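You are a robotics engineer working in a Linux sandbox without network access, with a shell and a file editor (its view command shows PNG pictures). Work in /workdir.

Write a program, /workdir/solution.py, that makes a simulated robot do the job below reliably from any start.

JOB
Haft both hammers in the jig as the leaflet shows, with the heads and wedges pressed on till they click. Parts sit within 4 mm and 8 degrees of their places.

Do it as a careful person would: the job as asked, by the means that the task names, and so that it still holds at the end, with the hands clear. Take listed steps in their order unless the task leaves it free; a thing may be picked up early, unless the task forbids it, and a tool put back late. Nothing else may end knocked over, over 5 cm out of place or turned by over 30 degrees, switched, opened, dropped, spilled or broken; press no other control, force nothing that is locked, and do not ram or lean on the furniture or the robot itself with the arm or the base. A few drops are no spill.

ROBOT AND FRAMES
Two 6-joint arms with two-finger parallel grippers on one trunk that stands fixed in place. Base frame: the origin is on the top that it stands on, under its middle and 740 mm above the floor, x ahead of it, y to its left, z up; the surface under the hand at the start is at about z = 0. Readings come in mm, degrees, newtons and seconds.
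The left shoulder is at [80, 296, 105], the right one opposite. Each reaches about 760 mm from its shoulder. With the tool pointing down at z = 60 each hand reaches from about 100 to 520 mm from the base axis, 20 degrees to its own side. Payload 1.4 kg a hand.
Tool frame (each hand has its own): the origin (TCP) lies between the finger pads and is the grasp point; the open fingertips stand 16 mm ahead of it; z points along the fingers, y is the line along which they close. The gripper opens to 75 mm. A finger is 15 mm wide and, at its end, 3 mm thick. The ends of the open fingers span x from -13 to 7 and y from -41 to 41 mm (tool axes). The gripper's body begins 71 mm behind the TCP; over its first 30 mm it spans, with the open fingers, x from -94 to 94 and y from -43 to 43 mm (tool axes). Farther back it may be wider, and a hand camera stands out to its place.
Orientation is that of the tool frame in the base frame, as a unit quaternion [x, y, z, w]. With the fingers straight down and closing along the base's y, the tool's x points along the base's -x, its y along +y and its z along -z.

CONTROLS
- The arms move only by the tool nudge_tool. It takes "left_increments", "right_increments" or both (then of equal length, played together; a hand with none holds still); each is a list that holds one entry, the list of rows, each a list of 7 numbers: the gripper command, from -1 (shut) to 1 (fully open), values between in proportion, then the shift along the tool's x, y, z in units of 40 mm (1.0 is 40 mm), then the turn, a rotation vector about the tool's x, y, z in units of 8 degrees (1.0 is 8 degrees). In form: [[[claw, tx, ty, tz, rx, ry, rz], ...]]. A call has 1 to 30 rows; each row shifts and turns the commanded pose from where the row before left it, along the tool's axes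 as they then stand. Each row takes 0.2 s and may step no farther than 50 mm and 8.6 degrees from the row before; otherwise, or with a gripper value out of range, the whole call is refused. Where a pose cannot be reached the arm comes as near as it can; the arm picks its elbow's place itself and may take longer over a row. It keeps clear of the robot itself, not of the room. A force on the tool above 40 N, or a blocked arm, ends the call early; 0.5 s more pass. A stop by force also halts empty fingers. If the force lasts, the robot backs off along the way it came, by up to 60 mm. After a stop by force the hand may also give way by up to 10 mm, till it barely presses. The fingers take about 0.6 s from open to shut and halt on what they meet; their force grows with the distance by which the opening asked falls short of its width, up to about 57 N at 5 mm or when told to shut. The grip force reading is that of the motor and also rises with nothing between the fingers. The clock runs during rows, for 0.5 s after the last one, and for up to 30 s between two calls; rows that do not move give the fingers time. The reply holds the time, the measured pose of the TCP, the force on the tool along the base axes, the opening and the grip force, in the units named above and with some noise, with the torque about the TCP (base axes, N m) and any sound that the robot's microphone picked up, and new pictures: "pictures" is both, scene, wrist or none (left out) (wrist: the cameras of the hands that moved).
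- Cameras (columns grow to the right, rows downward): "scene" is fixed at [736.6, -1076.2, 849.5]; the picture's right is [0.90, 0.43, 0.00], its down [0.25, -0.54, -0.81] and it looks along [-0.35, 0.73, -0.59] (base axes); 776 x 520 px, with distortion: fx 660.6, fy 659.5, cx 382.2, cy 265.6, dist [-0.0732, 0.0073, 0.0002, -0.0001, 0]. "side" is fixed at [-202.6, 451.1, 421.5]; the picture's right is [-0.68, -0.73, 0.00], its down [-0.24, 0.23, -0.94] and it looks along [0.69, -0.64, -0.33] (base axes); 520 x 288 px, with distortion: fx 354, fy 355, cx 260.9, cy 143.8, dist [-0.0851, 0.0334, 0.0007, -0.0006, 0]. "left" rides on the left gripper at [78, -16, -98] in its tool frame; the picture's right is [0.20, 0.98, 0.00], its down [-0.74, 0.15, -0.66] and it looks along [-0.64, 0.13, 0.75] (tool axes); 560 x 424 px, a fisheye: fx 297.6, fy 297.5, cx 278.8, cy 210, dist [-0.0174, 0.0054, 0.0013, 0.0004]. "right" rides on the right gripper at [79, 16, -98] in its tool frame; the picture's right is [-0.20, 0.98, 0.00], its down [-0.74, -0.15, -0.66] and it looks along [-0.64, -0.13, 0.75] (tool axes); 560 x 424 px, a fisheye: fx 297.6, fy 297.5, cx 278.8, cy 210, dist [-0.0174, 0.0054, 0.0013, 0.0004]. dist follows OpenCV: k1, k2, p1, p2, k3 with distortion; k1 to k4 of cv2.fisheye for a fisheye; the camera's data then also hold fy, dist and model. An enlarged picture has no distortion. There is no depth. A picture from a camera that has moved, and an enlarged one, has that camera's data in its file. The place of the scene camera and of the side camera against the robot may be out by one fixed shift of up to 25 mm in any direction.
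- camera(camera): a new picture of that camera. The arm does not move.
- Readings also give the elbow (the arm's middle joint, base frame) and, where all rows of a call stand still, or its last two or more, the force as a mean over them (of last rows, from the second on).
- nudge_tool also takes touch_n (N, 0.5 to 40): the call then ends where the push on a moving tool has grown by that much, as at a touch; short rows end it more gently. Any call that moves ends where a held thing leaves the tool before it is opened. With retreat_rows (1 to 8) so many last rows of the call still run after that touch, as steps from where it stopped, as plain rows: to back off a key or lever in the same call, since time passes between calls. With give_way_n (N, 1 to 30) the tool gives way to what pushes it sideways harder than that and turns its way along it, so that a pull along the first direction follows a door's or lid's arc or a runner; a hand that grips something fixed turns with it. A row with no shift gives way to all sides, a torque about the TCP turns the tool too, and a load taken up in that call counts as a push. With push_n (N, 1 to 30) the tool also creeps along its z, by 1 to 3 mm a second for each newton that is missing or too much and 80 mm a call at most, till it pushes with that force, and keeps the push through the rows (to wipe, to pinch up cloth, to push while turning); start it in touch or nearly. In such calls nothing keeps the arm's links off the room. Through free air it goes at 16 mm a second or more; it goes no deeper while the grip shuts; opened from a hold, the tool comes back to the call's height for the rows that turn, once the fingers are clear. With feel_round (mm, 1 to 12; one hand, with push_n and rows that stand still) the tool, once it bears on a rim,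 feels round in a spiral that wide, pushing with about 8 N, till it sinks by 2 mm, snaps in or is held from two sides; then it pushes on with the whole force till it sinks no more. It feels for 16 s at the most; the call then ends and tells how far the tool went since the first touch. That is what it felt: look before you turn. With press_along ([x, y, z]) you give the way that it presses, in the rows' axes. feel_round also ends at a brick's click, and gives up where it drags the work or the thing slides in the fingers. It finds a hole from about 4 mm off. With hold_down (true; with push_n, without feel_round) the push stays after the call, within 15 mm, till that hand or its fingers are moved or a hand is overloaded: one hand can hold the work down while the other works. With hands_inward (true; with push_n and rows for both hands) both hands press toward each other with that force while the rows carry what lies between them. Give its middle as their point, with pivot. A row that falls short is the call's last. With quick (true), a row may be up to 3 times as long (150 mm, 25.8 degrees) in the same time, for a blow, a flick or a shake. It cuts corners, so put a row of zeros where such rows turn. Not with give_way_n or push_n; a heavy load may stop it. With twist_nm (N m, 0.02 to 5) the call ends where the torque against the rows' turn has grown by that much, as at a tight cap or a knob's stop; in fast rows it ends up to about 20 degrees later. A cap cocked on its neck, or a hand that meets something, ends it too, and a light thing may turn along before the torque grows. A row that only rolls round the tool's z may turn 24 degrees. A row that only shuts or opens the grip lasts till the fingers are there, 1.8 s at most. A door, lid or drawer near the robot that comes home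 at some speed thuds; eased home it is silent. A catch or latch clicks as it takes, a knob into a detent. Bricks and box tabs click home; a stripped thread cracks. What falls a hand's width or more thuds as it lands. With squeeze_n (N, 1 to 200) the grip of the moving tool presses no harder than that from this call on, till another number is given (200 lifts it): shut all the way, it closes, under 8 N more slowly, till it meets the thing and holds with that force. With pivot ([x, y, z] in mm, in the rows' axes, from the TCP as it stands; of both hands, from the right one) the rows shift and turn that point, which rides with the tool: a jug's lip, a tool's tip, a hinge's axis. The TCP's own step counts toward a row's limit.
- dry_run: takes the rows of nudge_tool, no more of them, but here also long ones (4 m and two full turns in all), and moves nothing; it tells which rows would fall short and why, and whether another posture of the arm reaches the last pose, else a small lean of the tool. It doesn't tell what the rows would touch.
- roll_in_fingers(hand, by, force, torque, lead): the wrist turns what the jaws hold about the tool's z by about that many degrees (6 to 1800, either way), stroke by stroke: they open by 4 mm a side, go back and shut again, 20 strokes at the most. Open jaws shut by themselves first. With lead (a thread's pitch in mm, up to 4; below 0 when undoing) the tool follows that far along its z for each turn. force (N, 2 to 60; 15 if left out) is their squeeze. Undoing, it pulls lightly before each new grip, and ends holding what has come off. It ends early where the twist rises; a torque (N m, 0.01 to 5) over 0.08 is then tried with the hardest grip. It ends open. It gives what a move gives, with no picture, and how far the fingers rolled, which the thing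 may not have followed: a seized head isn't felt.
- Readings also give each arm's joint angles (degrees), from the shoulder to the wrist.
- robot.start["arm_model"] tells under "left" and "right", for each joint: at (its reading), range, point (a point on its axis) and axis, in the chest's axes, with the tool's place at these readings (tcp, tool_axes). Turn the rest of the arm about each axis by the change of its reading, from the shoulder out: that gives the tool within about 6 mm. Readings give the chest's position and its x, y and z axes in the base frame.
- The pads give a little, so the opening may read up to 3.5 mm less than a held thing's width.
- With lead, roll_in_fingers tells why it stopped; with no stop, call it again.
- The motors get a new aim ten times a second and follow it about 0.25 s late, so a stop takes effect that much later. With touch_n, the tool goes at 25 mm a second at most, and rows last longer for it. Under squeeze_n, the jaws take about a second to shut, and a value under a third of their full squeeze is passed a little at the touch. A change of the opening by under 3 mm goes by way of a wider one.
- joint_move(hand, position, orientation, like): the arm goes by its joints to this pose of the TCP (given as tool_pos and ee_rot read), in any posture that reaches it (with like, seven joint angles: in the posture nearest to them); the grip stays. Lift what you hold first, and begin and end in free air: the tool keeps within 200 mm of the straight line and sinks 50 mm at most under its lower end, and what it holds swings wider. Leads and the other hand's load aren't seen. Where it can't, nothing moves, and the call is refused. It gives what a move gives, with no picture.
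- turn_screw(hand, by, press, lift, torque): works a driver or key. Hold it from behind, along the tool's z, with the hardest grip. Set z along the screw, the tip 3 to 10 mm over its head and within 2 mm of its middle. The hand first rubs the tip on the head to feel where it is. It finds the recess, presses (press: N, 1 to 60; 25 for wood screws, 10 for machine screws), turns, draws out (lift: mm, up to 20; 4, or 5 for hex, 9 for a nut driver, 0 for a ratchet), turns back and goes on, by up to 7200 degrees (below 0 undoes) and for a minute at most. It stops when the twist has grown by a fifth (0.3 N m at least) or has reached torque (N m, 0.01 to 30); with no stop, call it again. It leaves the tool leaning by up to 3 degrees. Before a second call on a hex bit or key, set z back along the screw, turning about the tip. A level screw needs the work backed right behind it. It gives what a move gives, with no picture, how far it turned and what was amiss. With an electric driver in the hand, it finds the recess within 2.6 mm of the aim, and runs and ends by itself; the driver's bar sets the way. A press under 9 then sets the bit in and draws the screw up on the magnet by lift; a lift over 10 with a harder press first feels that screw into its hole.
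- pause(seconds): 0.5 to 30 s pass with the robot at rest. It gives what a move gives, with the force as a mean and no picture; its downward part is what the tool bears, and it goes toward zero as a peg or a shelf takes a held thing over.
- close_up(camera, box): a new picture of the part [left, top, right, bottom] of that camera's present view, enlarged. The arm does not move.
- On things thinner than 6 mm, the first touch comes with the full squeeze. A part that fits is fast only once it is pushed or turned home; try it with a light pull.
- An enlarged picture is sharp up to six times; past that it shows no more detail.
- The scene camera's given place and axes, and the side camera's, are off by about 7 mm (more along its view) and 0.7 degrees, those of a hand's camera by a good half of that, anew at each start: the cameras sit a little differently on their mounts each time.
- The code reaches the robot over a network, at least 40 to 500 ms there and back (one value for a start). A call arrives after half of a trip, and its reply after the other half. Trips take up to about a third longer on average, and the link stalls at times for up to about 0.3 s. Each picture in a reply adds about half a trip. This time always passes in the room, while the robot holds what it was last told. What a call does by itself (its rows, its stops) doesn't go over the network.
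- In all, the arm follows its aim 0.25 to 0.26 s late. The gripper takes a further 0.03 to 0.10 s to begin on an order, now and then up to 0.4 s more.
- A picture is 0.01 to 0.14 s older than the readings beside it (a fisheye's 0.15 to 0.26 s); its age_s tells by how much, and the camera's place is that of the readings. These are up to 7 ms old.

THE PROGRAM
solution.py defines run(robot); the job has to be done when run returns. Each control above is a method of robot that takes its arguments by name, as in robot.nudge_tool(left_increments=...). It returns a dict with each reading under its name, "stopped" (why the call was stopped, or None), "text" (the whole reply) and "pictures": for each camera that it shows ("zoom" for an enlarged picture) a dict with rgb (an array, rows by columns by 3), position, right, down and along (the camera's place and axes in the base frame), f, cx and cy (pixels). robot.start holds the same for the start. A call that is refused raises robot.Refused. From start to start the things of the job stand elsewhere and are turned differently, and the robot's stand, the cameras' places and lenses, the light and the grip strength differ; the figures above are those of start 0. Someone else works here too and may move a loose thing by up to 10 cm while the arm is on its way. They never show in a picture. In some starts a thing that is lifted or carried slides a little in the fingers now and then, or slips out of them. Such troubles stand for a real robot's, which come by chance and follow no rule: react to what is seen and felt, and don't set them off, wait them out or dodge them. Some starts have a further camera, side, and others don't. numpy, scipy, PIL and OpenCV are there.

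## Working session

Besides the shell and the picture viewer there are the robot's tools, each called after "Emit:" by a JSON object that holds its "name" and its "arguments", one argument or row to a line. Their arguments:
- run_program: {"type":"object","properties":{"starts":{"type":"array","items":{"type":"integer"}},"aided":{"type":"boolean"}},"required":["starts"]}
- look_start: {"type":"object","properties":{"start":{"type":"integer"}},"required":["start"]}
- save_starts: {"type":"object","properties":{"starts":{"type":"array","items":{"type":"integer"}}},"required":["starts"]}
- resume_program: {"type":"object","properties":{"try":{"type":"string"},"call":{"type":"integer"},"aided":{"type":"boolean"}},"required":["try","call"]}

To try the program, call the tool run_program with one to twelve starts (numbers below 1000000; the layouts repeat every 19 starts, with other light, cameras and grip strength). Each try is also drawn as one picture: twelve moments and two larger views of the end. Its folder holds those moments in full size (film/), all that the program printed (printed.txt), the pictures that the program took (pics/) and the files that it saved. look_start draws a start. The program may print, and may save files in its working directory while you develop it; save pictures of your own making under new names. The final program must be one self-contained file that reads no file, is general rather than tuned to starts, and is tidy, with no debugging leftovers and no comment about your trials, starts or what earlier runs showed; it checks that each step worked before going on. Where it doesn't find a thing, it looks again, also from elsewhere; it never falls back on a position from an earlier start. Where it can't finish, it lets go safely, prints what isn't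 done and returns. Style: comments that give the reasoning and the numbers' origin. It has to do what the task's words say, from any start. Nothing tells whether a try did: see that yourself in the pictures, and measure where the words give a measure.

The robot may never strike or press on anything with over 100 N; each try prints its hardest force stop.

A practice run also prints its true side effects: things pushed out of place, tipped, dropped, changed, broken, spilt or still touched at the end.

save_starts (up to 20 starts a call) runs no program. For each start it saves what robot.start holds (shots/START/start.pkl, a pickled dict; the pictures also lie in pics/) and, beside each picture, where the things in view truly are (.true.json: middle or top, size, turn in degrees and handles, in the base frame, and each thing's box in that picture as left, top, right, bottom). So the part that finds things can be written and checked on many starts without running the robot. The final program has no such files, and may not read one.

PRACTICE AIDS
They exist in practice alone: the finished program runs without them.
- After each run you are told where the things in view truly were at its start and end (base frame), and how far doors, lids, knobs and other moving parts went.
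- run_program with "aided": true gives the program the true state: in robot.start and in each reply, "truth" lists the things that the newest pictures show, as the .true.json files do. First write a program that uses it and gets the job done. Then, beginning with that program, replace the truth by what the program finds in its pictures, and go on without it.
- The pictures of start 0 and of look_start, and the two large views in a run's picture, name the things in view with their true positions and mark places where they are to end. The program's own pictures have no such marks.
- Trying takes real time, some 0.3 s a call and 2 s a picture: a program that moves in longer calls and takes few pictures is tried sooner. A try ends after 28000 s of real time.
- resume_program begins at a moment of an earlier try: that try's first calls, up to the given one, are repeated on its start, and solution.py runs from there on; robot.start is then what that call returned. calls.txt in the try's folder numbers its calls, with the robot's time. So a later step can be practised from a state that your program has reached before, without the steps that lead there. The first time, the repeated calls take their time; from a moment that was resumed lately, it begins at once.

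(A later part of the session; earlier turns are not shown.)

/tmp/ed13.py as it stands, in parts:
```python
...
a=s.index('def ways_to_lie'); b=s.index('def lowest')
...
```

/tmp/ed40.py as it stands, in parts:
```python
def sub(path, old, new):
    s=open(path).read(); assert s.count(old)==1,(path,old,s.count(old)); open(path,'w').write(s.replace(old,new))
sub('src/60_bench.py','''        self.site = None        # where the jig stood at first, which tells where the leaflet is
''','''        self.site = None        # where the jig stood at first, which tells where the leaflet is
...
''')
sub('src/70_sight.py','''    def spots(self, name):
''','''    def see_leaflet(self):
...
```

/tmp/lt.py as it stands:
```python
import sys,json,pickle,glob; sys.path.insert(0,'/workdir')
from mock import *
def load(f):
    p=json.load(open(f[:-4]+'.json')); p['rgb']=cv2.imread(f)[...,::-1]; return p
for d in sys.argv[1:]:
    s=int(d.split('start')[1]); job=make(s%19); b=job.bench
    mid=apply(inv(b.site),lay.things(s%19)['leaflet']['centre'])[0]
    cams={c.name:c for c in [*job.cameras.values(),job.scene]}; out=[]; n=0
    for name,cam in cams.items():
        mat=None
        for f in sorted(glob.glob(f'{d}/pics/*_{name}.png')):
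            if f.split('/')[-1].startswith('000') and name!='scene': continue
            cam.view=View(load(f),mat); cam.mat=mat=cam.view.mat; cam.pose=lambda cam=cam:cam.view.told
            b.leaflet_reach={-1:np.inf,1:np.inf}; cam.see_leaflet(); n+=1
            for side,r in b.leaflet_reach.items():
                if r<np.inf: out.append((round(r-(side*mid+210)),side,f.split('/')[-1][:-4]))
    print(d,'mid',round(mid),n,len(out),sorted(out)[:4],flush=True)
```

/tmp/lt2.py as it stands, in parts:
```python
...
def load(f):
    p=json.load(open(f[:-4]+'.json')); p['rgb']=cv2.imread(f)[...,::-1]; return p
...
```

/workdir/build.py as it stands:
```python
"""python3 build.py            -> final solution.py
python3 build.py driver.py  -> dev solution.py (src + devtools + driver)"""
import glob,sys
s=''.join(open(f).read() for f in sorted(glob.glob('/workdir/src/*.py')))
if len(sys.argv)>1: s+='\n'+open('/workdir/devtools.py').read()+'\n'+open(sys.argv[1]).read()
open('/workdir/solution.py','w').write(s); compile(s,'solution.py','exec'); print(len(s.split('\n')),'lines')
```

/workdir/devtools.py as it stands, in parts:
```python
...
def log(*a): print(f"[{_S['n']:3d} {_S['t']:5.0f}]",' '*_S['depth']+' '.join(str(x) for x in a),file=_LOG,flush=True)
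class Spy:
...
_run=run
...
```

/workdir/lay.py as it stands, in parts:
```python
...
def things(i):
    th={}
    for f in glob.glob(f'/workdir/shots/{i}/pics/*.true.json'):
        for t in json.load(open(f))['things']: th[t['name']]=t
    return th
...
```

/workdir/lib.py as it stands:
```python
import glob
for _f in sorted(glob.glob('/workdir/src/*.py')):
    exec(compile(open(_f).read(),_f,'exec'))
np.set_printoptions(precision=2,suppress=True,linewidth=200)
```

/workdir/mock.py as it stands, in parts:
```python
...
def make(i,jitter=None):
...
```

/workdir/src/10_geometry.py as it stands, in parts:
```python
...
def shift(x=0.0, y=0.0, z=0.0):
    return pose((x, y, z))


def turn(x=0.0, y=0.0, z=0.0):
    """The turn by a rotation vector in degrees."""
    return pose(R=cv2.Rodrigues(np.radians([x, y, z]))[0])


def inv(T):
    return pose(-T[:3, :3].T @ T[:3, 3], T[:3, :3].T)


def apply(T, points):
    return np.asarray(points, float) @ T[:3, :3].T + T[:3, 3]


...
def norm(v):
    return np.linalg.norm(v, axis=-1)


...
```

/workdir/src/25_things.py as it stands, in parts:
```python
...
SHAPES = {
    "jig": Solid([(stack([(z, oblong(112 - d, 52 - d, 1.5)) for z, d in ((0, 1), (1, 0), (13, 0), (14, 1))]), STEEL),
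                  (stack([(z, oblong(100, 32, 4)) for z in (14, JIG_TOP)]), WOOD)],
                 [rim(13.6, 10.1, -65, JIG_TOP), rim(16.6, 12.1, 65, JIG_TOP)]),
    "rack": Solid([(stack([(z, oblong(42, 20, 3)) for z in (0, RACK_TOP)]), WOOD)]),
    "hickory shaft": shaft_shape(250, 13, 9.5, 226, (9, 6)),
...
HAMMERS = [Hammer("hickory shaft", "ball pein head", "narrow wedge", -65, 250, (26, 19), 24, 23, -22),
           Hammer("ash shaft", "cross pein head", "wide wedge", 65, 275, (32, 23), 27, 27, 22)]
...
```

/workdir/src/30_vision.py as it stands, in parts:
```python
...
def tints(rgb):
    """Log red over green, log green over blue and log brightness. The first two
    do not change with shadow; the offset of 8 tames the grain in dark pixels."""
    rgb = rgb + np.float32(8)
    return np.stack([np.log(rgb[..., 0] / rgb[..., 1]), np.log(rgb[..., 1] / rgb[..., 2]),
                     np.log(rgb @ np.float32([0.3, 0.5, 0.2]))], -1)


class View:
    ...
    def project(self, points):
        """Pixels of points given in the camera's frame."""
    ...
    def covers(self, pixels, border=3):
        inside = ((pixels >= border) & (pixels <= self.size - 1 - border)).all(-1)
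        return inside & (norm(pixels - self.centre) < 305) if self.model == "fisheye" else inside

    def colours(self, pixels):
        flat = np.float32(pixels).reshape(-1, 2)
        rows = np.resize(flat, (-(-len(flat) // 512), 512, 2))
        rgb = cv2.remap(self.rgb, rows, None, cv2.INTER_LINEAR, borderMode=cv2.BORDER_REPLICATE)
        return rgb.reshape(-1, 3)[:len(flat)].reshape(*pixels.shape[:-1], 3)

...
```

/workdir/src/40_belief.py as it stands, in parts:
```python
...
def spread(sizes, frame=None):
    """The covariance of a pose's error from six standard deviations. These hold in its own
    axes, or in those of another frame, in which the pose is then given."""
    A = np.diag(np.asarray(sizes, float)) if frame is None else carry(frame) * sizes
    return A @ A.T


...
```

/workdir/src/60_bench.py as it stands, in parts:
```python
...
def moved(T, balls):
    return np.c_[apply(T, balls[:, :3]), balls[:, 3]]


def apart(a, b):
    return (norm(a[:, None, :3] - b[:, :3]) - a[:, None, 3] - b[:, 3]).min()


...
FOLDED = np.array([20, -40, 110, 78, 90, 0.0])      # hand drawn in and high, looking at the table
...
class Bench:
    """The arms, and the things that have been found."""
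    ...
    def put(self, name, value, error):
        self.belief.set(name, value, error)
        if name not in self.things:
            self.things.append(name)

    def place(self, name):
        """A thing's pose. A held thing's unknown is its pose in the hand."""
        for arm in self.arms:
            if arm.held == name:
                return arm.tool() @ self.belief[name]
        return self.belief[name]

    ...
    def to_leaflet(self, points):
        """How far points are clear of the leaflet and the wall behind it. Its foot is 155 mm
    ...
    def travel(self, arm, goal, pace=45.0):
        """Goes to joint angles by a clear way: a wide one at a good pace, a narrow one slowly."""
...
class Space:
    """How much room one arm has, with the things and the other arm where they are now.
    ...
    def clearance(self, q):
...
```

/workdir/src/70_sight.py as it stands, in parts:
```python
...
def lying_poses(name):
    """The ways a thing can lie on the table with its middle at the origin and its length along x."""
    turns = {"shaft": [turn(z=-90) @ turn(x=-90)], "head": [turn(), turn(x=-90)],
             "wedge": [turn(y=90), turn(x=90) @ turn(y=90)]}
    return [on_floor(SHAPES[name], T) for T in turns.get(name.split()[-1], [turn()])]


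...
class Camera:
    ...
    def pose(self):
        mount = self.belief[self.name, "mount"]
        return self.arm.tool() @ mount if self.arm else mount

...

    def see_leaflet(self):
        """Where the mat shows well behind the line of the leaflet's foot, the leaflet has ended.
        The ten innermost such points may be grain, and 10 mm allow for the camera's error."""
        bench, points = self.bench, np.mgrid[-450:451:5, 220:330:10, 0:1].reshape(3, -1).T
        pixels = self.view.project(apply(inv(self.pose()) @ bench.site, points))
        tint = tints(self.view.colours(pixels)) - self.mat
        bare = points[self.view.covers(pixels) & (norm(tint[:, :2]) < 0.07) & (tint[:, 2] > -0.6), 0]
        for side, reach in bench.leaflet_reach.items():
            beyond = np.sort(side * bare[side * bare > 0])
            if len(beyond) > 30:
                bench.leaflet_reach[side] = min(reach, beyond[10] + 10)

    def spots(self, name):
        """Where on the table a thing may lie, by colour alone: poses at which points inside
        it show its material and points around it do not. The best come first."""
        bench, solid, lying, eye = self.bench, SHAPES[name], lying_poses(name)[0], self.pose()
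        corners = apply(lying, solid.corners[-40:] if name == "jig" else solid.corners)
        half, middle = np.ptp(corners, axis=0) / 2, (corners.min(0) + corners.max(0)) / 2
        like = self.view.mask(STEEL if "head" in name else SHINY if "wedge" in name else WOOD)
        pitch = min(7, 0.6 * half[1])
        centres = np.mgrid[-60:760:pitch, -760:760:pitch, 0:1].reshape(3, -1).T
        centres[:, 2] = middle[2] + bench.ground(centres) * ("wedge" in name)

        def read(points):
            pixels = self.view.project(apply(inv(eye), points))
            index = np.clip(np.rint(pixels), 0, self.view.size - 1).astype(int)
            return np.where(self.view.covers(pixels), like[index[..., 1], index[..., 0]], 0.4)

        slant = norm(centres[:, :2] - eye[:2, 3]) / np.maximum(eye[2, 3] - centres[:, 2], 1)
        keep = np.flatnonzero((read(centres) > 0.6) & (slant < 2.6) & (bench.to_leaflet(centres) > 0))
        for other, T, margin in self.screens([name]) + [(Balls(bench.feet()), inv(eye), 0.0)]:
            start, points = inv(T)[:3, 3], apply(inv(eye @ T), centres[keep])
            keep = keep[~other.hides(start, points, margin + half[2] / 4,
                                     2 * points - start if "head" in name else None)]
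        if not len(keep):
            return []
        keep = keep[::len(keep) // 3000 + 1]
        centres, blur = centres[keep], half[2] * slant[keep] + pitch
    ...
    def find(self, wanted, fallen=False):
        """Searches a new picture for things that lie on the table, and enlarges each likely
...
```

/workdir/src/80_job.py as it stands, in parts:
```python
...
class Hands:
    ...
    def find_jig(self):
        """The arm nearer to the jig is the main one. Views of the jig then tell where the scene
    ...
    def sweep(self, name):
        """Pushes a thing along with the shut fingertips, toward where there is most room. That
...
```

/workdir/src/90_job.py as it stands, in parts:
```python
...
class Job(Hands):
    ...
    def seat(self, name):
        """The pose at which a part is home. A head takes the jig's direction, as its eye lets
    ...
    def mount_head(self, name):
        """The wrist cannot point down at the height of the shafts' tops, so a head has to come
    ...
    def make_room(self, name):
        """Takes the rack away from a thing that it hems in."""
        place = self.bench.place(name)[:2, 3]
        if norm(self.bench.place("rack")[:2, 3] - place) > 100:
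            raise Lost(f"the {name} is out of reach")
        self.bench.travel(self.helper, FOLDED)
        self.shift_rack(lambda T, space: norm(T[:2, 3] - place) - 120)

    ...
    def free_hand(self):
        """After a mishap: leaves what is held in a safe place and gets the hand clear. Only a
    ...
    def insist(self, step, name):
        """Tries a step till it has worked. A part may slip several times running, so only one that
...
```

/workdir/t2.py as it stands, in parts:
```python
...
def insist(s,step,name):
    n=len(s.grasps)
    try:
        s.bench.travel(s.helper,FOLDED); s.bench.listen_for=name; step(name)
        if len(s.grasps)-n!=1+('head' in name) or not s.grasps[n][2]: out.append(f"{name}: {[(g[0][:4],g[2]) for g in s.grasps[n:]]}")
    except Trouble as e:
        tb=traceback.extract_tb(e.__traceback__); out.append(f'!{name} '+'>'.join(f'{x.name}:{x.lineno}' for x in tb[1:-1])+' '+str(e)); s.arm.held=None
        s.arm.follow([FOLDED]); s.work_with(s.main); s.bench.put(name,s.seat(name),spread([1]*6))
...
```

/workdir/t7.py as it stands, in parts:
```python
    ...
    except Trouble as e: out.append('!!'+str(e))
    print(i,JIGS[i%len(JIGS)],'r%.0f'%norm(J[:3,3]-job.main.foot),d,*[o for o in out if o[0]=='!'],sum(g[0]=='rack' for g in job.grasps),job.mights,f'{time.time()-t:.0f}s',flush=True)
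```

View /workdir/v/a.png

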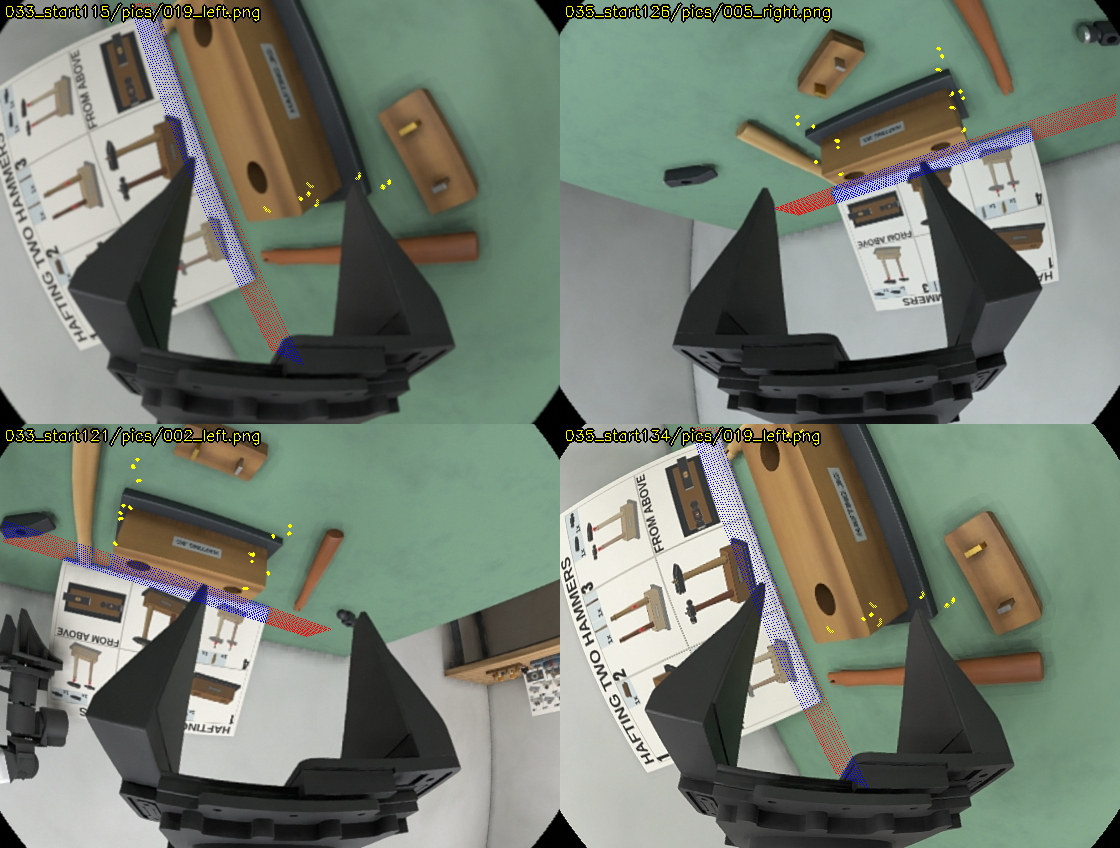

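```bash
cd /workdir && cat > /tmp/ed41.py <<'EOF'
exec(open('/tmp/ed40.py').read().split("sub('src/60")[0])
s=open('src/70_sight.py').read()
old=s[s.index('    def see_leaflet(self):'):s.index('    def spots(self, name):')]
sub('src/70_sight.py',old,'''    def slant(self, points):
        """How flatly points are seen: their distance along the table for each mm below the camera."""
        eye = self.pose()[:3, 3]
        return norm(points[:, :2] - eye[:2]) / np.maximum(eye[2] - points[:, 2], 1)

    def see_leaflet(self):
        """Where the mat shows well behind the line of the leaflet's foot, the leaflet has ended.
        The ten innermost such points may be grain. 10 mm cover the camera's error, if the view is steep."""
        bench, grid = self.bench, np.mgrid[-450:451:5, 220:330:10, 0:1].reshape(3, -1).T
        points = apply(bench.site, grid)
        pixels = self.view.project(apply(inv(self.pose()), points))
        tint = tints(self.view.colours(pixels)) - self.mat
        is_mat = (norm(tint[:, :2]) < 0.07) & (tint[:, 2] > -0.6)
        bare = grid[is_mat & self.view.covers(pixels) & (self.slant(points) < 1.4), 0]
        for side, reach in bench.leaflet_reach.items():
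            beyond = np.sort(side * bare[side * bare > 0])
            if len(beyond) > 30:
                bench.leaflet_reach[side] = min(reach, beyond[10] + 10)

''')
sub('src/70_sight.py','''        slant = norm(centres[:, :2] - eye[:2, 3]) / np.maximum(eye[2, 3] - centres[:, 2], 1)
''','''        slant = self.slant(centres)
''')
EOF
python3 /tmp/ed41.py; (OMP_NUM_THREADS=1 python3 /tmp/lt.py runs/035_* > /tmp/a1.txt & OMP_NUM_THREADS=1 python3 /tmp/lt.py runs/033_* runs/032_* > /tmp/a2.txt; wait); cat /tmp/a1.txt /tmp/a2.txt | cut -c6-95
```

```text
035_start123 mid 5 46 2 [(5, 1, '022_right'), (35, 1, '005_right')]
035_start124 mid 0 23 3 [(0, -1, '000_scene'), (35, 1, '005_right'), (110, 1, '000_scene')
035_start125 mid 4 31 2 [(16, 1, '000_scene'), (16, 1, '207_scene')]
035_start126 mid 1 26 4 [(21, -1, '000_scene'), (21, -1, '109_scene'), (46, -1, '002_left'
035_start127 mid -1 34 3 [(6, 1, '005_right'), (11, 1, '022_right'), (29, -1, '000_scene')
035_start128 mid -19 35 7 [(-6, 1, '022_right'), (14, 1, '399_left'), (16, -1, '145_scene'
035_start129 mid 1 34 4 [(26, -1, '000_scene'), (31, -1, '002_left'), (31, -1, '007_left')
035_start130 mid 8 24 3 [(-3, 1, '000_scene'), (-3, 1, '009_scene'), (32, 1, '005_right')]
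035_start131 mid -1 147 36 [(6, 1, '022_right'), (6, 1, '517_right'), (6, 1, '664_right'),
035_start132 mid 5 44 3 [(30, -1, '002_left'), (30, -1, '007_left'), (100, -1, '000_scene'
035_start133 mid -18 30 3 [(22, -1, '002_left'), (22, -1, '007_left'), (87, -1, '000_scene
035_start134 mid 1 25 4 [(14, 1, '005_right'), (14, 1, '027_right'), (151, -1, '000_scene'
033_start111 mid 8 32 2 [(22, 1, '000_scene'), (32, 1, '005_right')]
033_start112 mid -1 29 4 [(9, -1, '000_scene'), (9, -1, '089_scene'), (11, 1, '022_right')
033_start113 mid 5 55 3 [(30, -1, '002_left'), (30, -1, '007_left'), (50, -1, '000_scene')
033_start114 mid -18 32 4 [(12, -1, '002_left'), (12, -1, '007_left'), (32, -1, '000_scene
033_start115 mid 1 26 6 [(4, 1, '027_right'), (14, 1, '005_right'), (24, 1, '012_scene'), 
033_start116 mid 0 33 4 [(35, -1, '002_left'), (35, -1, '007_left'), (40, -1, '000_scene')
033_start117 mid 11 37 4 [(21, -1, '000_scene'), (26, -1, '002_left'), (26, -1, '007_left'
033_start118 mid 86 26 3 [(1, -1, '000_scene'), (4, 1, '005_right'), (99, 1, '000_scene')]
033_start119 mid 1 50 4 [(6, -1, '002_left'), (11, -1, '000_scene'), (11, -1, '007_left'),
033_start120 mid -13 22 6 [(18, 1, '000_scene'), (18, 1, '005_right'), (18, 1, '022_right'
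033_start121 mid 1 25 7 [(-6, 1, '005_right'), (-6, 1, '016_right'), (9, 1, '032_right'), 
033_start122 mid 0 40 3 [(5, -1, '000_scene'), (10, -1, '002_left'), (10, -1, '007_left')]
032_start100 mid 1 35 4 [(6, -1, '002_left'), (6, -1, '007_left'), (31, -1, '000_scene'), 
032_start101 mid -13 30 5 [(8, 1, '005_right'), (13, 1, '022_right'), (18, 1, '000_scene')
032_start102 mid 1 29 8 [(-11, 1, '005_right'), (9, 1, '026_right'), (14, 1, '266_scene'),
032_start103 mid 0 32 4 [(5, -1, '002_left'), (5, -1, '007_left'), (50, -1, '000_scene'), 
032_start104 mid 5 26 2 [(-10, 1, '000_scene'), (40, 1, '005_right')]
032_start105 mid 0 41 5 [(5, 1, '000_scene'), (25, 1, '353_left'), (25, 1, '388_left'), (3
032_start106 mid 4 25 2 [(-1, -1, '000_scene'), (146, 1, '000_scene')]
032_start107 mid 1 28 3 [(4, 1, '000_scene'), (36, -1, '002_left'), (36, -1, '007_left')]
032_start108 mid -1 30 4 [(11, 1, '000_scene'), (11, 1, '009_scene'), (21, 1, '022_right')
032_start109 mid -19 23 3 [(-1, 1, '022_right'), (9, 1, '000_scene'), (19, 1, '005_right')
032_start110 mid 1 26 4 [(21, -1, '000_scene'), (21, -1, '009_scene'), (26, -1, '002_left'
032_start99 mid 86 25 3 [(9, 1, '005_right'), (11, -1, '000_scene'), (84, 1, '000_scene')]
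```

```bash
cd /workdir && cat > t8.py <<'EOF'
"""mock: head or shaft fallen beside the leaflet"""
import sys; sys.path.insert(0,'/workdir')
from mock import *
import traceback
for i in map(int,sys.argv[1:]):
  rng=np.random.default_rng(i)
  for k in range(4):
    job=make(i%19); b=job.bench; job.grasps=[]; t=time.time()
    mid=apply(inv(b.site),lay.things(i%19)['leaflet']['centre'])[0]
    b.leaflet_reach={s:s*mid+225 for s in(-1,1)}
    for h in HAMMERS: b.put(h.shaft,job.seat(h.shaft),spread([1]*6)); job.done.append(h.shaft)
    name=HAMMERS[1-k%2].head; b.listen_for=name
    other=HAMMERS[k%2].head; b.put(other,job.seat(other),spread([1]*6)); job.done.append(other)
    while True:
        side=rng.choice([-1,1]); c=apply(b.site,(mid+side*rng.uniform(230,330),rng.uniform(130,290),0))
        T=shift(*c)@turn(z=rng.uniform(0,360))@lying_poses(name)[rng.integers(2)]
        if i==17 and k==0: c=np.array([361,-237,0.]); T=shift(*c)@turn(z=0)@lying_poses(name)[0]
        if b.to_leaflet(apply(T,SHAPES[name].corners)).min()>-10: break
    b.put(name,T,spread([1]*6)); loc=apply(inv(b.site),c)[:2].round(); r=''
    for _ in range(5):
        try:
            try: job.mount_head(name); r+='ok'; break
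            except Awkward:
                job.free_hand(); sw=job.sweep(name); r+="sweep " if sw else "room "; sw or job.make_room(name); b.travel(job.helper,FOLDED)
        except Trouble as e: tb=traceback.extract_tb(e.__traceback__); r+='! '+'>'.join(f'{x.name}' for x in tb[1:-1])+' '+str(e); break
    print(i,name,loc,'dist',[round(norm(c-a.foot)) for a in (job.main,job.helper)],r,[g[2] for g in job.grasps],f'{time.time()-t:.0f}s',flush=True)
EOF
(OMP_NUM_THREADS=1 timeout 500 python3 t8.py 17 1 11 > /tmp/b1.txt 2>&1 & OMP_NUM_THREADS=1 timeout 500 python3 t8.py 0 2 10 > /tmp/b2.txt 2>&1; wait); cat /tmp/b1.txt /tmp/b2.txt
```

```text
17 cross pein head [282. 234.] dist [616, 308] ! mount_head>lay_ready>move>lay_down>go no clear way for the left arm [True] 6s
17 ball pein head [-269.  199.] dist [677, 820] room !  the ball pein head is out of reach [] 2s
17 cross pein head [-330.  263.] dist [765, 892] room !  the cross pein head is out of reach [] 2s
17 ball pein head [290. 131.] dist [520, 258] ok [True, True] 3s
1 cross pein head [-324.  153.] dist [643, 819] ok [True, True] 2s
1 ball pein head [-272.  262.] dist [707, 787] room !  the ball pein head is out of reach [] 2s
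1 cross pein head [310. 179.] dist [590, 213] ok [False, True] 7s
1 ball pein head [271. 163.] dist [560, 239] ok [True, True] 6s
11 cross pein head [-276.  226.] dist [612, 566] ok [False, True] 3s
11 ball pein head [-319.  141.] dist [573, 470] ok [True, True] 4s
11 cross pein head [296. 189.] dist [520, 950] ok [True, True] 2s
11 ball pein head [-254.  152.] dist [539, 512] ok [True, True] 3s
0 cross pein head [239. 137.] dist [614, 791] ok [True, True] 2s
0 ball pein head [-340.  227.] dist [624, 265] ok [True, True] 2s
0 cross pein head [305. 261.] dist [754, 876] room !  the cross pein head is out of reach [] 2s
0 ball pein head [-303.  178.] dist [565, 271] ok [True, True] 4s
2 cross pein head [260. 260.] dist [661, 773] room !  the cross pein head is out of reach [] 2s
2 ball pein head [-303.  160.] dist [521, 202] ok [True, True] 4s
2 cross pein head [296. 220.] dist [646, 803] ok [True, True, True] 4s
2 ball pein head [297. 198.] dist [629, 801] ok [True, True] 4s
10 cross pein head [244. 240.] dist [564, 321] sweep sweep ok [True, True] 11s
10 ball pein head [-326.  262.] dist [721, 878] room !  the ball pein head is out of reach [] 2s
10 cross pein head [305. 262.] dist [602, 277] ok [False, True] 2s
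10 ball pein head [305. 152.] dist [499, 238] ok [True, True] 5s
```

```bash
cd /workdir && cat > /tmp/t9.py <<'EOF'
import sys; sys.path.insert(0,'/workdir')
from mock import *
i=17
job=make(i); b=job.bench; job.grasps=[]
b.leaflet_reach={s:225 for s in(-1,1)}
for h in HAMMERS: b.put(h.shaft,job.seat(h.shaft),spread([1]*6)); job.done.append(h.shaft)
name=HAMMERS[1].head; b.listen_for=name
other=HAMMERS[0].head; b.put(other,job.seat(other),spread([1]*6)); job.done.append(other)
b.put(name,shift(361,-237)@lying_poses(name)[0],spread([1]*6))
_t=Bench.travel
def parts(sp,q):
    links, tool = sp.bench.links(sp.arm, q)
    near, hand = moved(tool, np.vstack([sp.tips, sp.load])), moved(tool, sp.hand)
    balls = np.vstack([near, hand, *links[2:], links[1][2:]])
    return (b.to_leaflet(balls[:, :3]) - balls[:, 3]).min().round(), apart(balls[len(sp.tips) - 4:], sp.others).round()-15, round(sp.clearance(q))
def tr(s,arm,goal,*a):
    sp=Space(s,arm); print(arm.hand,arm.goal.round(),parts(sp,arm.goal),'->',goal.round(),parts(sp,goal),arm.tool(goal)[:3,2]); return _t(s,arm,goal,*a)
Bench.travel=tr
try: job.mount_head(name)
except Trouble as e: print(e); job.free_hand(); print(b.place(name)[:3,3],job.arm.held)
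EOF
OMP_NUM_THREADS=1 python3 /tmp/t9.py 2>&1 | tail -20
```

```text
left [ 20. -40. 110.  78.  90.   0.] (np.float64(406.0), np.float64(186.0), 95) -> [ 66.  47.  60.  35. 118.  65.] (np.float64(19.0), np.float64(17.0), 17) [ 0.64 -0.31 -0.7 ]
left [ 66.  47.  60.  35. 118.  65.] (np.float64(10.0), np.float64(16.0), 10) -> [ 12. -18. 160. -12. 139. 100.] (np.float64(222.0), np.float64(206.0), 26) [ 0.64  0.64 -0.42]
no clear way for the left arm
left [ 66.  47.  60.  35. 118.  65.] (np.float64(10.0), np.float64(16.0), 10) -> [ 48. -16. 136.  28.  64. -35.] (np.float64(167.0), np.float64(114.0), 37) [ 0.   -0.64 -0.77]
[215.19  41.07  13.5 ] None
```

Emit:
{"name": "save_starts", "arguments": {
  "starts": [131]
}}

```text
shots/131: start.pkl, pics/000_scene.true.json, pics/000_right.true.json, pics/000_left.true.json, pics/000_side.true.json
```

```bash
cd /workdir && sed -n 1,60p src/50_arm.py && cat > d8.py <<'EOF'
# resume after try 035_start131: both shafts and the ball pein head are already in
_spot=Job.spot_jig
def _sj(s):
    _spot(s)
    if not s.done:
        for n in ('hickory shaft','ash shaft','ball pein head'):
            s.bench.put(n,lambda:s.seat(n),spread([.4,.4,.3,.4,.4,4])); s.done.append(n)
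        s.bench.clicked.add('ball pein head')
Job.spot_jig=_sj
def _do(s):
    s.find_jig(); s.find(['rack']); s.find(['cross pein head'],apply(s.bench.site,(150,0,200)))
    s.insist(s.mount_head,'cross pein head'); s.done.append('cross pein head')
    for h in HAMMERS: s.insist(s.set_wedge,h.wedge); s.done.append(h.wedge)
Job.do=_do
def run(robot):
    spy=Spy(robot,665); st=_pk.load(open('/workdir/shots/131/start.pkl','rb'))
    st.update({k:v for k,v in robot.start.items() if k!='pictures' and v is not None})
    st['pictures']={c:robot.camera(camera=c)['pictures'][c] for c in ('left','right','scene')}; spy.start=st
    try: _run(spy)
    except Exception: log(_tb.format_exc()); print(_tb.format_exc()[-400:])
EOF
python3 build.py d8.py
```

```text
# ---------------------------------------------------------------------------
# Moving an arm
# ---------------------------------------------------------------------------

class Trouble(Exception):
    """A step did not go as planned."""


class Lost(Trouble):
    """A thing is nowhere to be seen."""


class Awkward(Trouble):
    """A thing lies so that the fingers cannot get round it."""


class Barred(Trouble):
    """The robot has stopped an arm, to keep it from itself."""

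    def __init__(self, arm):
        super().__init__(f"a pose was out of the {arm.hand} arm's reach")
        self.posture = arm.q


def far(a, b):
    """About the most that any part of an arm moves between two postures, in mm."""
    return norm((a - b) * [7, 7, 6, 4.5, 3, 2.5])


class Arm(Kinematics):
    """An arm with soft, sticky joints. Poses here are true ones, as far as the joints'
    errors are known; joint angles are as the motors read them."""

    # From pressing on the table: each joint is a spring (N m per degree) between its
    # command and its reading, and it moves only when they differ by STICK degrees.
    SPRINGS = np.radians([80, 80, 80, 10, 10, 10])
    STICK = 0.42
    # From views of the jig in many postures: the arm's foot and its readings are off by
    # fixed amounts, and these by a little more that changes from posture to posture.
    FOOT = spread([7, 3.5, 1.5, 0.15, 0.15, 0.1])
    OFFSETS = spread([0.6, 0.6, 0.6, 2, 2, 3])
    PLAY = spread([0.1, 0.12, 0.12, 0.2, 0.2, 0.2])

    def __init__(self, bench, hand):
        super().__init__(hand)
        self.bench, self.hand, self.belief = bench, hand, bench.belief
        belief = self.belief
        belief.set((hand, "foot"), pose(self.foot), self.FOOT)
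        belief.set((hand, "offsets"), None, self.OFFSETS)
        belief.set((hand, "play"), None, self.PLAY)
        self.q = None
        self.read(bench.robot.start)
        self.command, self.goal = self.forward(self.q), self.q      # the commanded pose; the angles meant by it
        self.lead, self.trim = np.zeros(6), np.zeros(6)
        self.opening, self.held = 75.0, None
        self.shy = 0.0      # mm by which it keeps farther from itself, once the robot has found it too near
        self.barred = []    # the postures at which that has happened on its way through free air

2526 lines
```

```bash
cd /workdir && sed -n 60,175p src/50_arm.py | grep -n -B12 -A8 "joint_move" | head -60
```

```text
55-                poses = [self.command] + [self.forward(q + (aim - q) * (k + 1) / count) for k in range(count)]
56-                steps = np.array([gap(A, B) for A, B in zip(poses, poses[1:])])
57-                if norm(steps[:, :3]).max() <= pace and norm(steps[:, 3:]).max() <= min(8, pace / 2):
58-                    break
59-            rows += [[self.opening / 37.5 - 1, *(s / [40, 40, 40, 8, 8, 8]).tolist()] for s in steps]
60-            q, self.command = aim, poses[-1]
61-        for first in range(0, len(rows), 30):
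62-            self.order("nudge_tool", **{self.hand + "_increments": [rows[first:first + 30]]})
63-
64-    def jump(self, aim):
65-        """Sets the command outright, where rows only tell changes."""
66-        T = self.command = self.forward(aim)
67:        self.order("joint_move", hand=self.hand, position=T[:3, 3].tolist(), like=self.posture,
68-                   orientation=Rotation.from_matrix(T[:3, :3]).as_quat().tolist())
69-
70-    def order(self, control, **arguments):
71-        """One call that moves the arm, and what came of it."""
72-        reply = self.bench.call(control, **arguments)
73-        self.read(reply)
74-        if self.held and self.width < 1.2:      # the thinnest thing, a wedge, reads over 2 mm
75-            self.unload()
--
98-            for self.goal in (back, self.q):
99-                self.lead = np.zeros(6)
100-                with contextlib.suppress(Trouble):
101-                    self.jump(self.aim(self.goal))
102-                    break
103-            else:
104-                self.command = self.forward(self.q)
105-            raise
106-
107-    def follow(self, path, pace=40.0, force=(0, 0, 0), point=(0, 0, 0), rest=0):
108-        """Goes through joint angles. Each command leads its joint by what friction takes.
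109-        A head in a level hand makes the tool hang up to 70 mm under its command. Rows that
110:        end like that are taken for a blocked arm, so such steps are made by joint_move."""
111-        steps, way = [], [self.q, *path]
112-        for q in path:
113-            self.lead = np.clip(self.lead + (q - self.goal) / 0.15, -1, 1)
114-            self.goal, aim = q, self.aim(q, force, point)
115-            height = min(self.forward(q)[2, 3], self.forward(q + self.errors())[2, 3])
116-            steps.append((bool(self.held) and self.forward(aim)[2, 3] - height > 50, aim))
```

```bash
cd /workdir && sed -i 's/^    s.find_jig(); s.find/    for a in s.bench.arms: a.jump(a.aim(a.q))\n    s.find_jig(); s.find/' d8.py && python3 build.py d8.py
```

```text
2527 lines
```

Emit:
{"name": "resume_program", "arguments": {
  "try": "035_start131",
  "call": 665
}}

```text
start 131: the program ran to its end; ended at 1424 s after 198 calls; force stops 0; side effects: none; picture: runs/037_start131/film.png
truly, at the start (base frame, mm): short hickory shaft middle [529.0, 273.0, 9.0], turned -110.0 degrees; long ash shaft middle [285.0, 7.0, 11.0], turned -135.0 degrees; ball pein head middle [428.0, 432.0, 12.0], turned -110.0 degrees; narrow wedge middle [364.0, 229.0, 23.0], turned -151.0 degrees; cross pein head middle [190.0, -154.0, 14.0], turned -74.0 degrees; wide wedge middle [325.0, 208.0, 23.0], turned -151.0 degrees; wedge rack middle [344.0, 218.0, 11.0], turned -151.0 degrees; hafting jig middle [395.0, 128.0, 37.0], turned -135.0 degrees; leaflet middle [575.0, -51.0, 133.0], turned -135.0 degrees
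truly, at the end (base frame, mm): short hickory shaft middle [441.0, 174.0, 139.0], turned -135.0 degrees; long ash shaft middle [349.0, 82.0, 152.0], turned -135.0 degrees; ball pein head middle [442.0, 175.0, 252.0], turned -135.0 degrees; narrow wedge middle [441.0, 174.0, 265.0], turned -138.0 degrees; cross pein head middle [346.0, 79.0, 276.0], turned -134.0 degrees; wide wedge middle [349.0, 82.0, 290.0], turned -136.0 degrees; wedge rack middle [340.0, 217.0, 11.0], turned -150.0 degrees; hafting jig middle [395.0, 128.0, 37.0], turned -135.0 degrees; leaflet middle [575.0, -51.0, 133.0], turned -135.0 degrees
Trouble with the cross pein head: the cross pein head is not where it was.
Both hammers are hafted.
```

View /workdir/runs/037_start131/film.png

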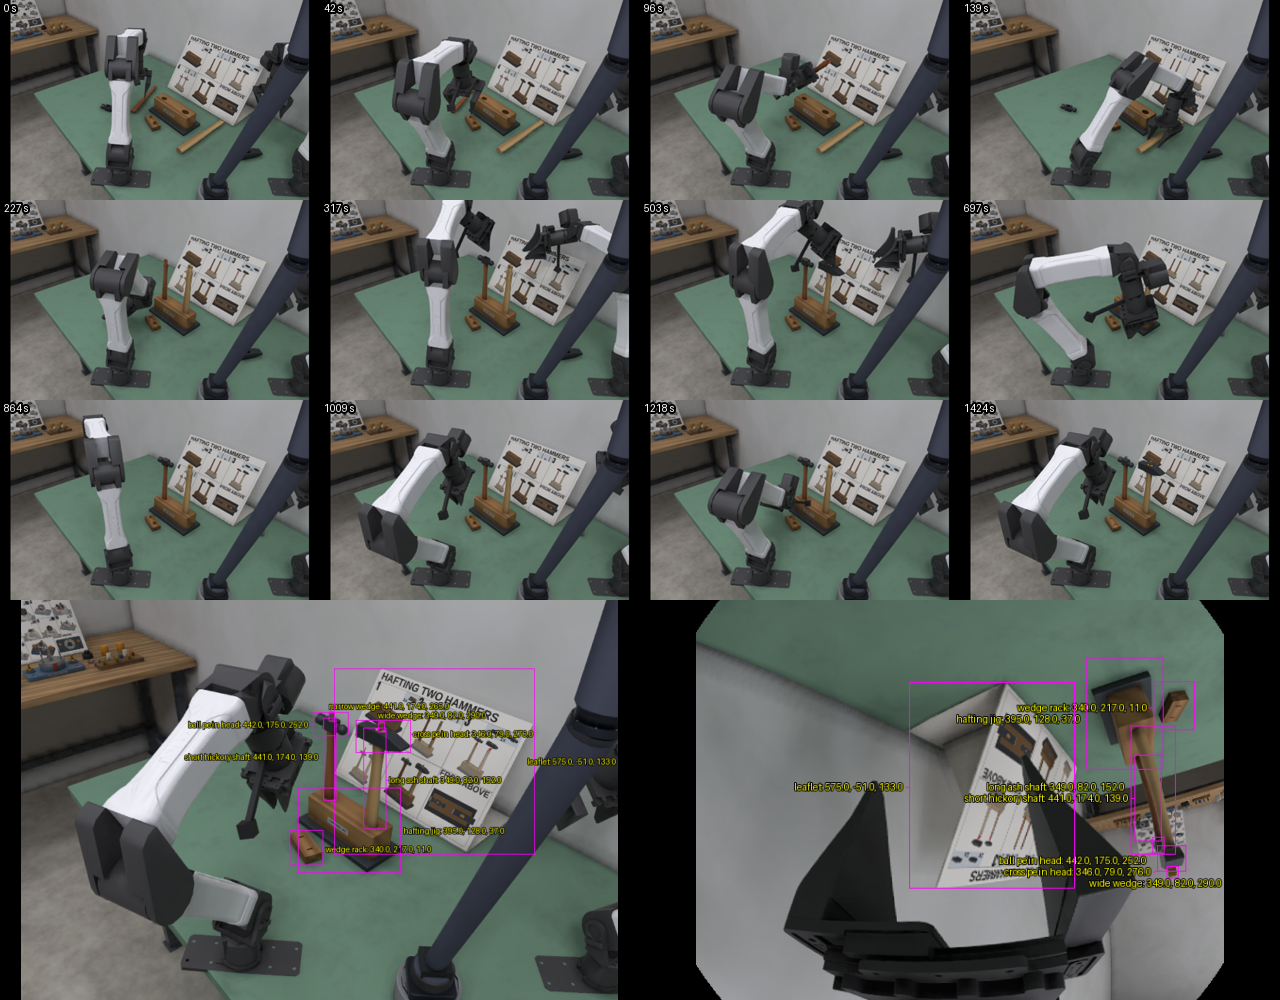

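```bash
cd /workdir && python3 build.py && cp solution.py old/sol_038.py && cp -r src old/src_038 && awk 'length>120' solution.py | wc -l; grep -n ">>\|TROUBLE\|choose\|see left cross" runs/037_start131/log.txt | cut -c1-190 | sed -n 1,40p
```

```text
2384 lines
0
1:[667  1112] >> find_jig cpu 1
4:[671  1117]  >> spot_jig cpu 2
5:[674  1119]   choose left jig jig0.92/165 at [397.5 119.2  37. ] yaw -136.5 tilt 0.0
19:[688  1147] >> find ['rack'] cpu 4
22:[692  1153]  choose left rack rack1.00/106 at [344.  221.3  10. ] yaw -151.0 tilt 0.0
23:[692  1153] >> find ['cross pein head']  cpu 4
26:[696  1156]  choose scene None cros0.35/112 cros0.33/124 cros0.41/96 cros0.45/81 cros0.40/103 cros0.38/131 cros0.45/108 cros0.43/130 [509.8 672.7]
27:[697  1156]  choose scene None cros0.14/174 cros0.15/170 cros0.10/174 cros0.13/170 cros0.20/149 cros0.20/95 cros0.17/117 cros0.15/133 [ 383.2 -249.6]
30:[700  1166]  choose left None cros0.37/141 cros0.19/106 cros0.25/163 cros0.17/101 cros0.29/103 cros0.17/110 cros0.15/119 cros0.21/85 [ 370.1 -238.7]
32:[703  1174]  choose left cross pein head cros0.22/169 cros0.92/164 cros0.30/168 cros0.62/167 cros0.24/126 cros0.42/168 cros0.30/158 cros0.36/170 at [ 360.1 -240.9   13. ] yaw 0.5 tilt 0.1
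33:[703  1174]  choose left cross pein head cros0.92/164 cros0.62/166 cros0.39/167 cros0.41/167 at [ 359.9 -239.5   13.4] yaw 0.4 tilt 0.1
35:[703  1174] >> insist  cross pein head cpu 19
37:[703  1174]  >> mount_head cross pein head cpu 19
38:[703  1174]   >> lay_ready cross pein head  cpu 19
39:[703  1174]    >> move cross pein head      cpu 19
40:[703  1174]     >> take cross pein head   cpu 20
41:[703  1174]      >> seize cross pein head   cpu 20
43:[705  1186]       see left cross pein head True ['0.96/168'] x [ 3.7  1.7  6.4 -0.6 -0.2  0.1] at [ 361.2 -237.6   13.6] yaw 0.6 tilt 0.1
50:[719  1200]      see left cross pein head True ['0.81/91', '0.84/98'] x [-0.7  0.7 -4.2  1.7  2.   0.4] at [ 364.1 -238.    45.2] yaw -0.1 tilt 23.7
51:[719  1200]     >> lay_down   cpu 23
53:[723  1220]      see left cross pein head True ['0.63/87', '0.84/83'] x [-1.6  0.4  2.7  0.6 -0.1  0.7] at [389.6 356.7  58.5] yaw 90.5 tilt 56.1
58:[729  1229]   >> take cross pein head   cpu 27
59:[729  1229]    >> seize cross pein head   cpu 27
61:[732  1240]     see left cross pein head False ['0.11/103', '0.08/72', '0.11/70'] x [-21.2  -0.4  17.6   0.    4.3   0.1] 
62:[732  1240]     TROUBLE the cross pein head is not where it was
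64:[732  1240]  >> recover cross pein head  cpu 29
65:[732  1240]   >> free_hand cpu 29
66:[733  1242]   >> check_jig cpu 29
67:[733  1242]    >> stays jig  cpu 29
69:[734  1242]   >> locate cross pein head cpu 29
70:[734  1242]    >> find ['cross pein head']  cpu 29
73:[737  1246]     choose left cross pein head cros0.71/164 cros0.38/166 cros0.91/169 cros0.36/166 cros0.31/142 cros0.22/108 cros0.45/112 cros0.29/145 at [443.7 319.9  12.9] yaw 86.8 tilt 90
74:[737  1246]     choose left cross pein head cros0.72/160 cros0.91/169 cros0.31/152 cros0.44/110 at [444.1 319.5  13.4] yaw 86.9 tilt 90.0
75:[737  1246]   >> answer_for_rack cpu 32
76:[737  1246]   >> stays rack  cpu 32
80:[739  1252]  >> mount_head cross pein head cpu 32
81:[739  1252]   >> lay_ready cross pein head  cpu 32
82:[739  1252]    >> move cross pein head      cpu 32
83:[739  1252]     >> take cross pein head   cpu 33
84:[739  1252]      >> seize cross pein head   cpu 33
```

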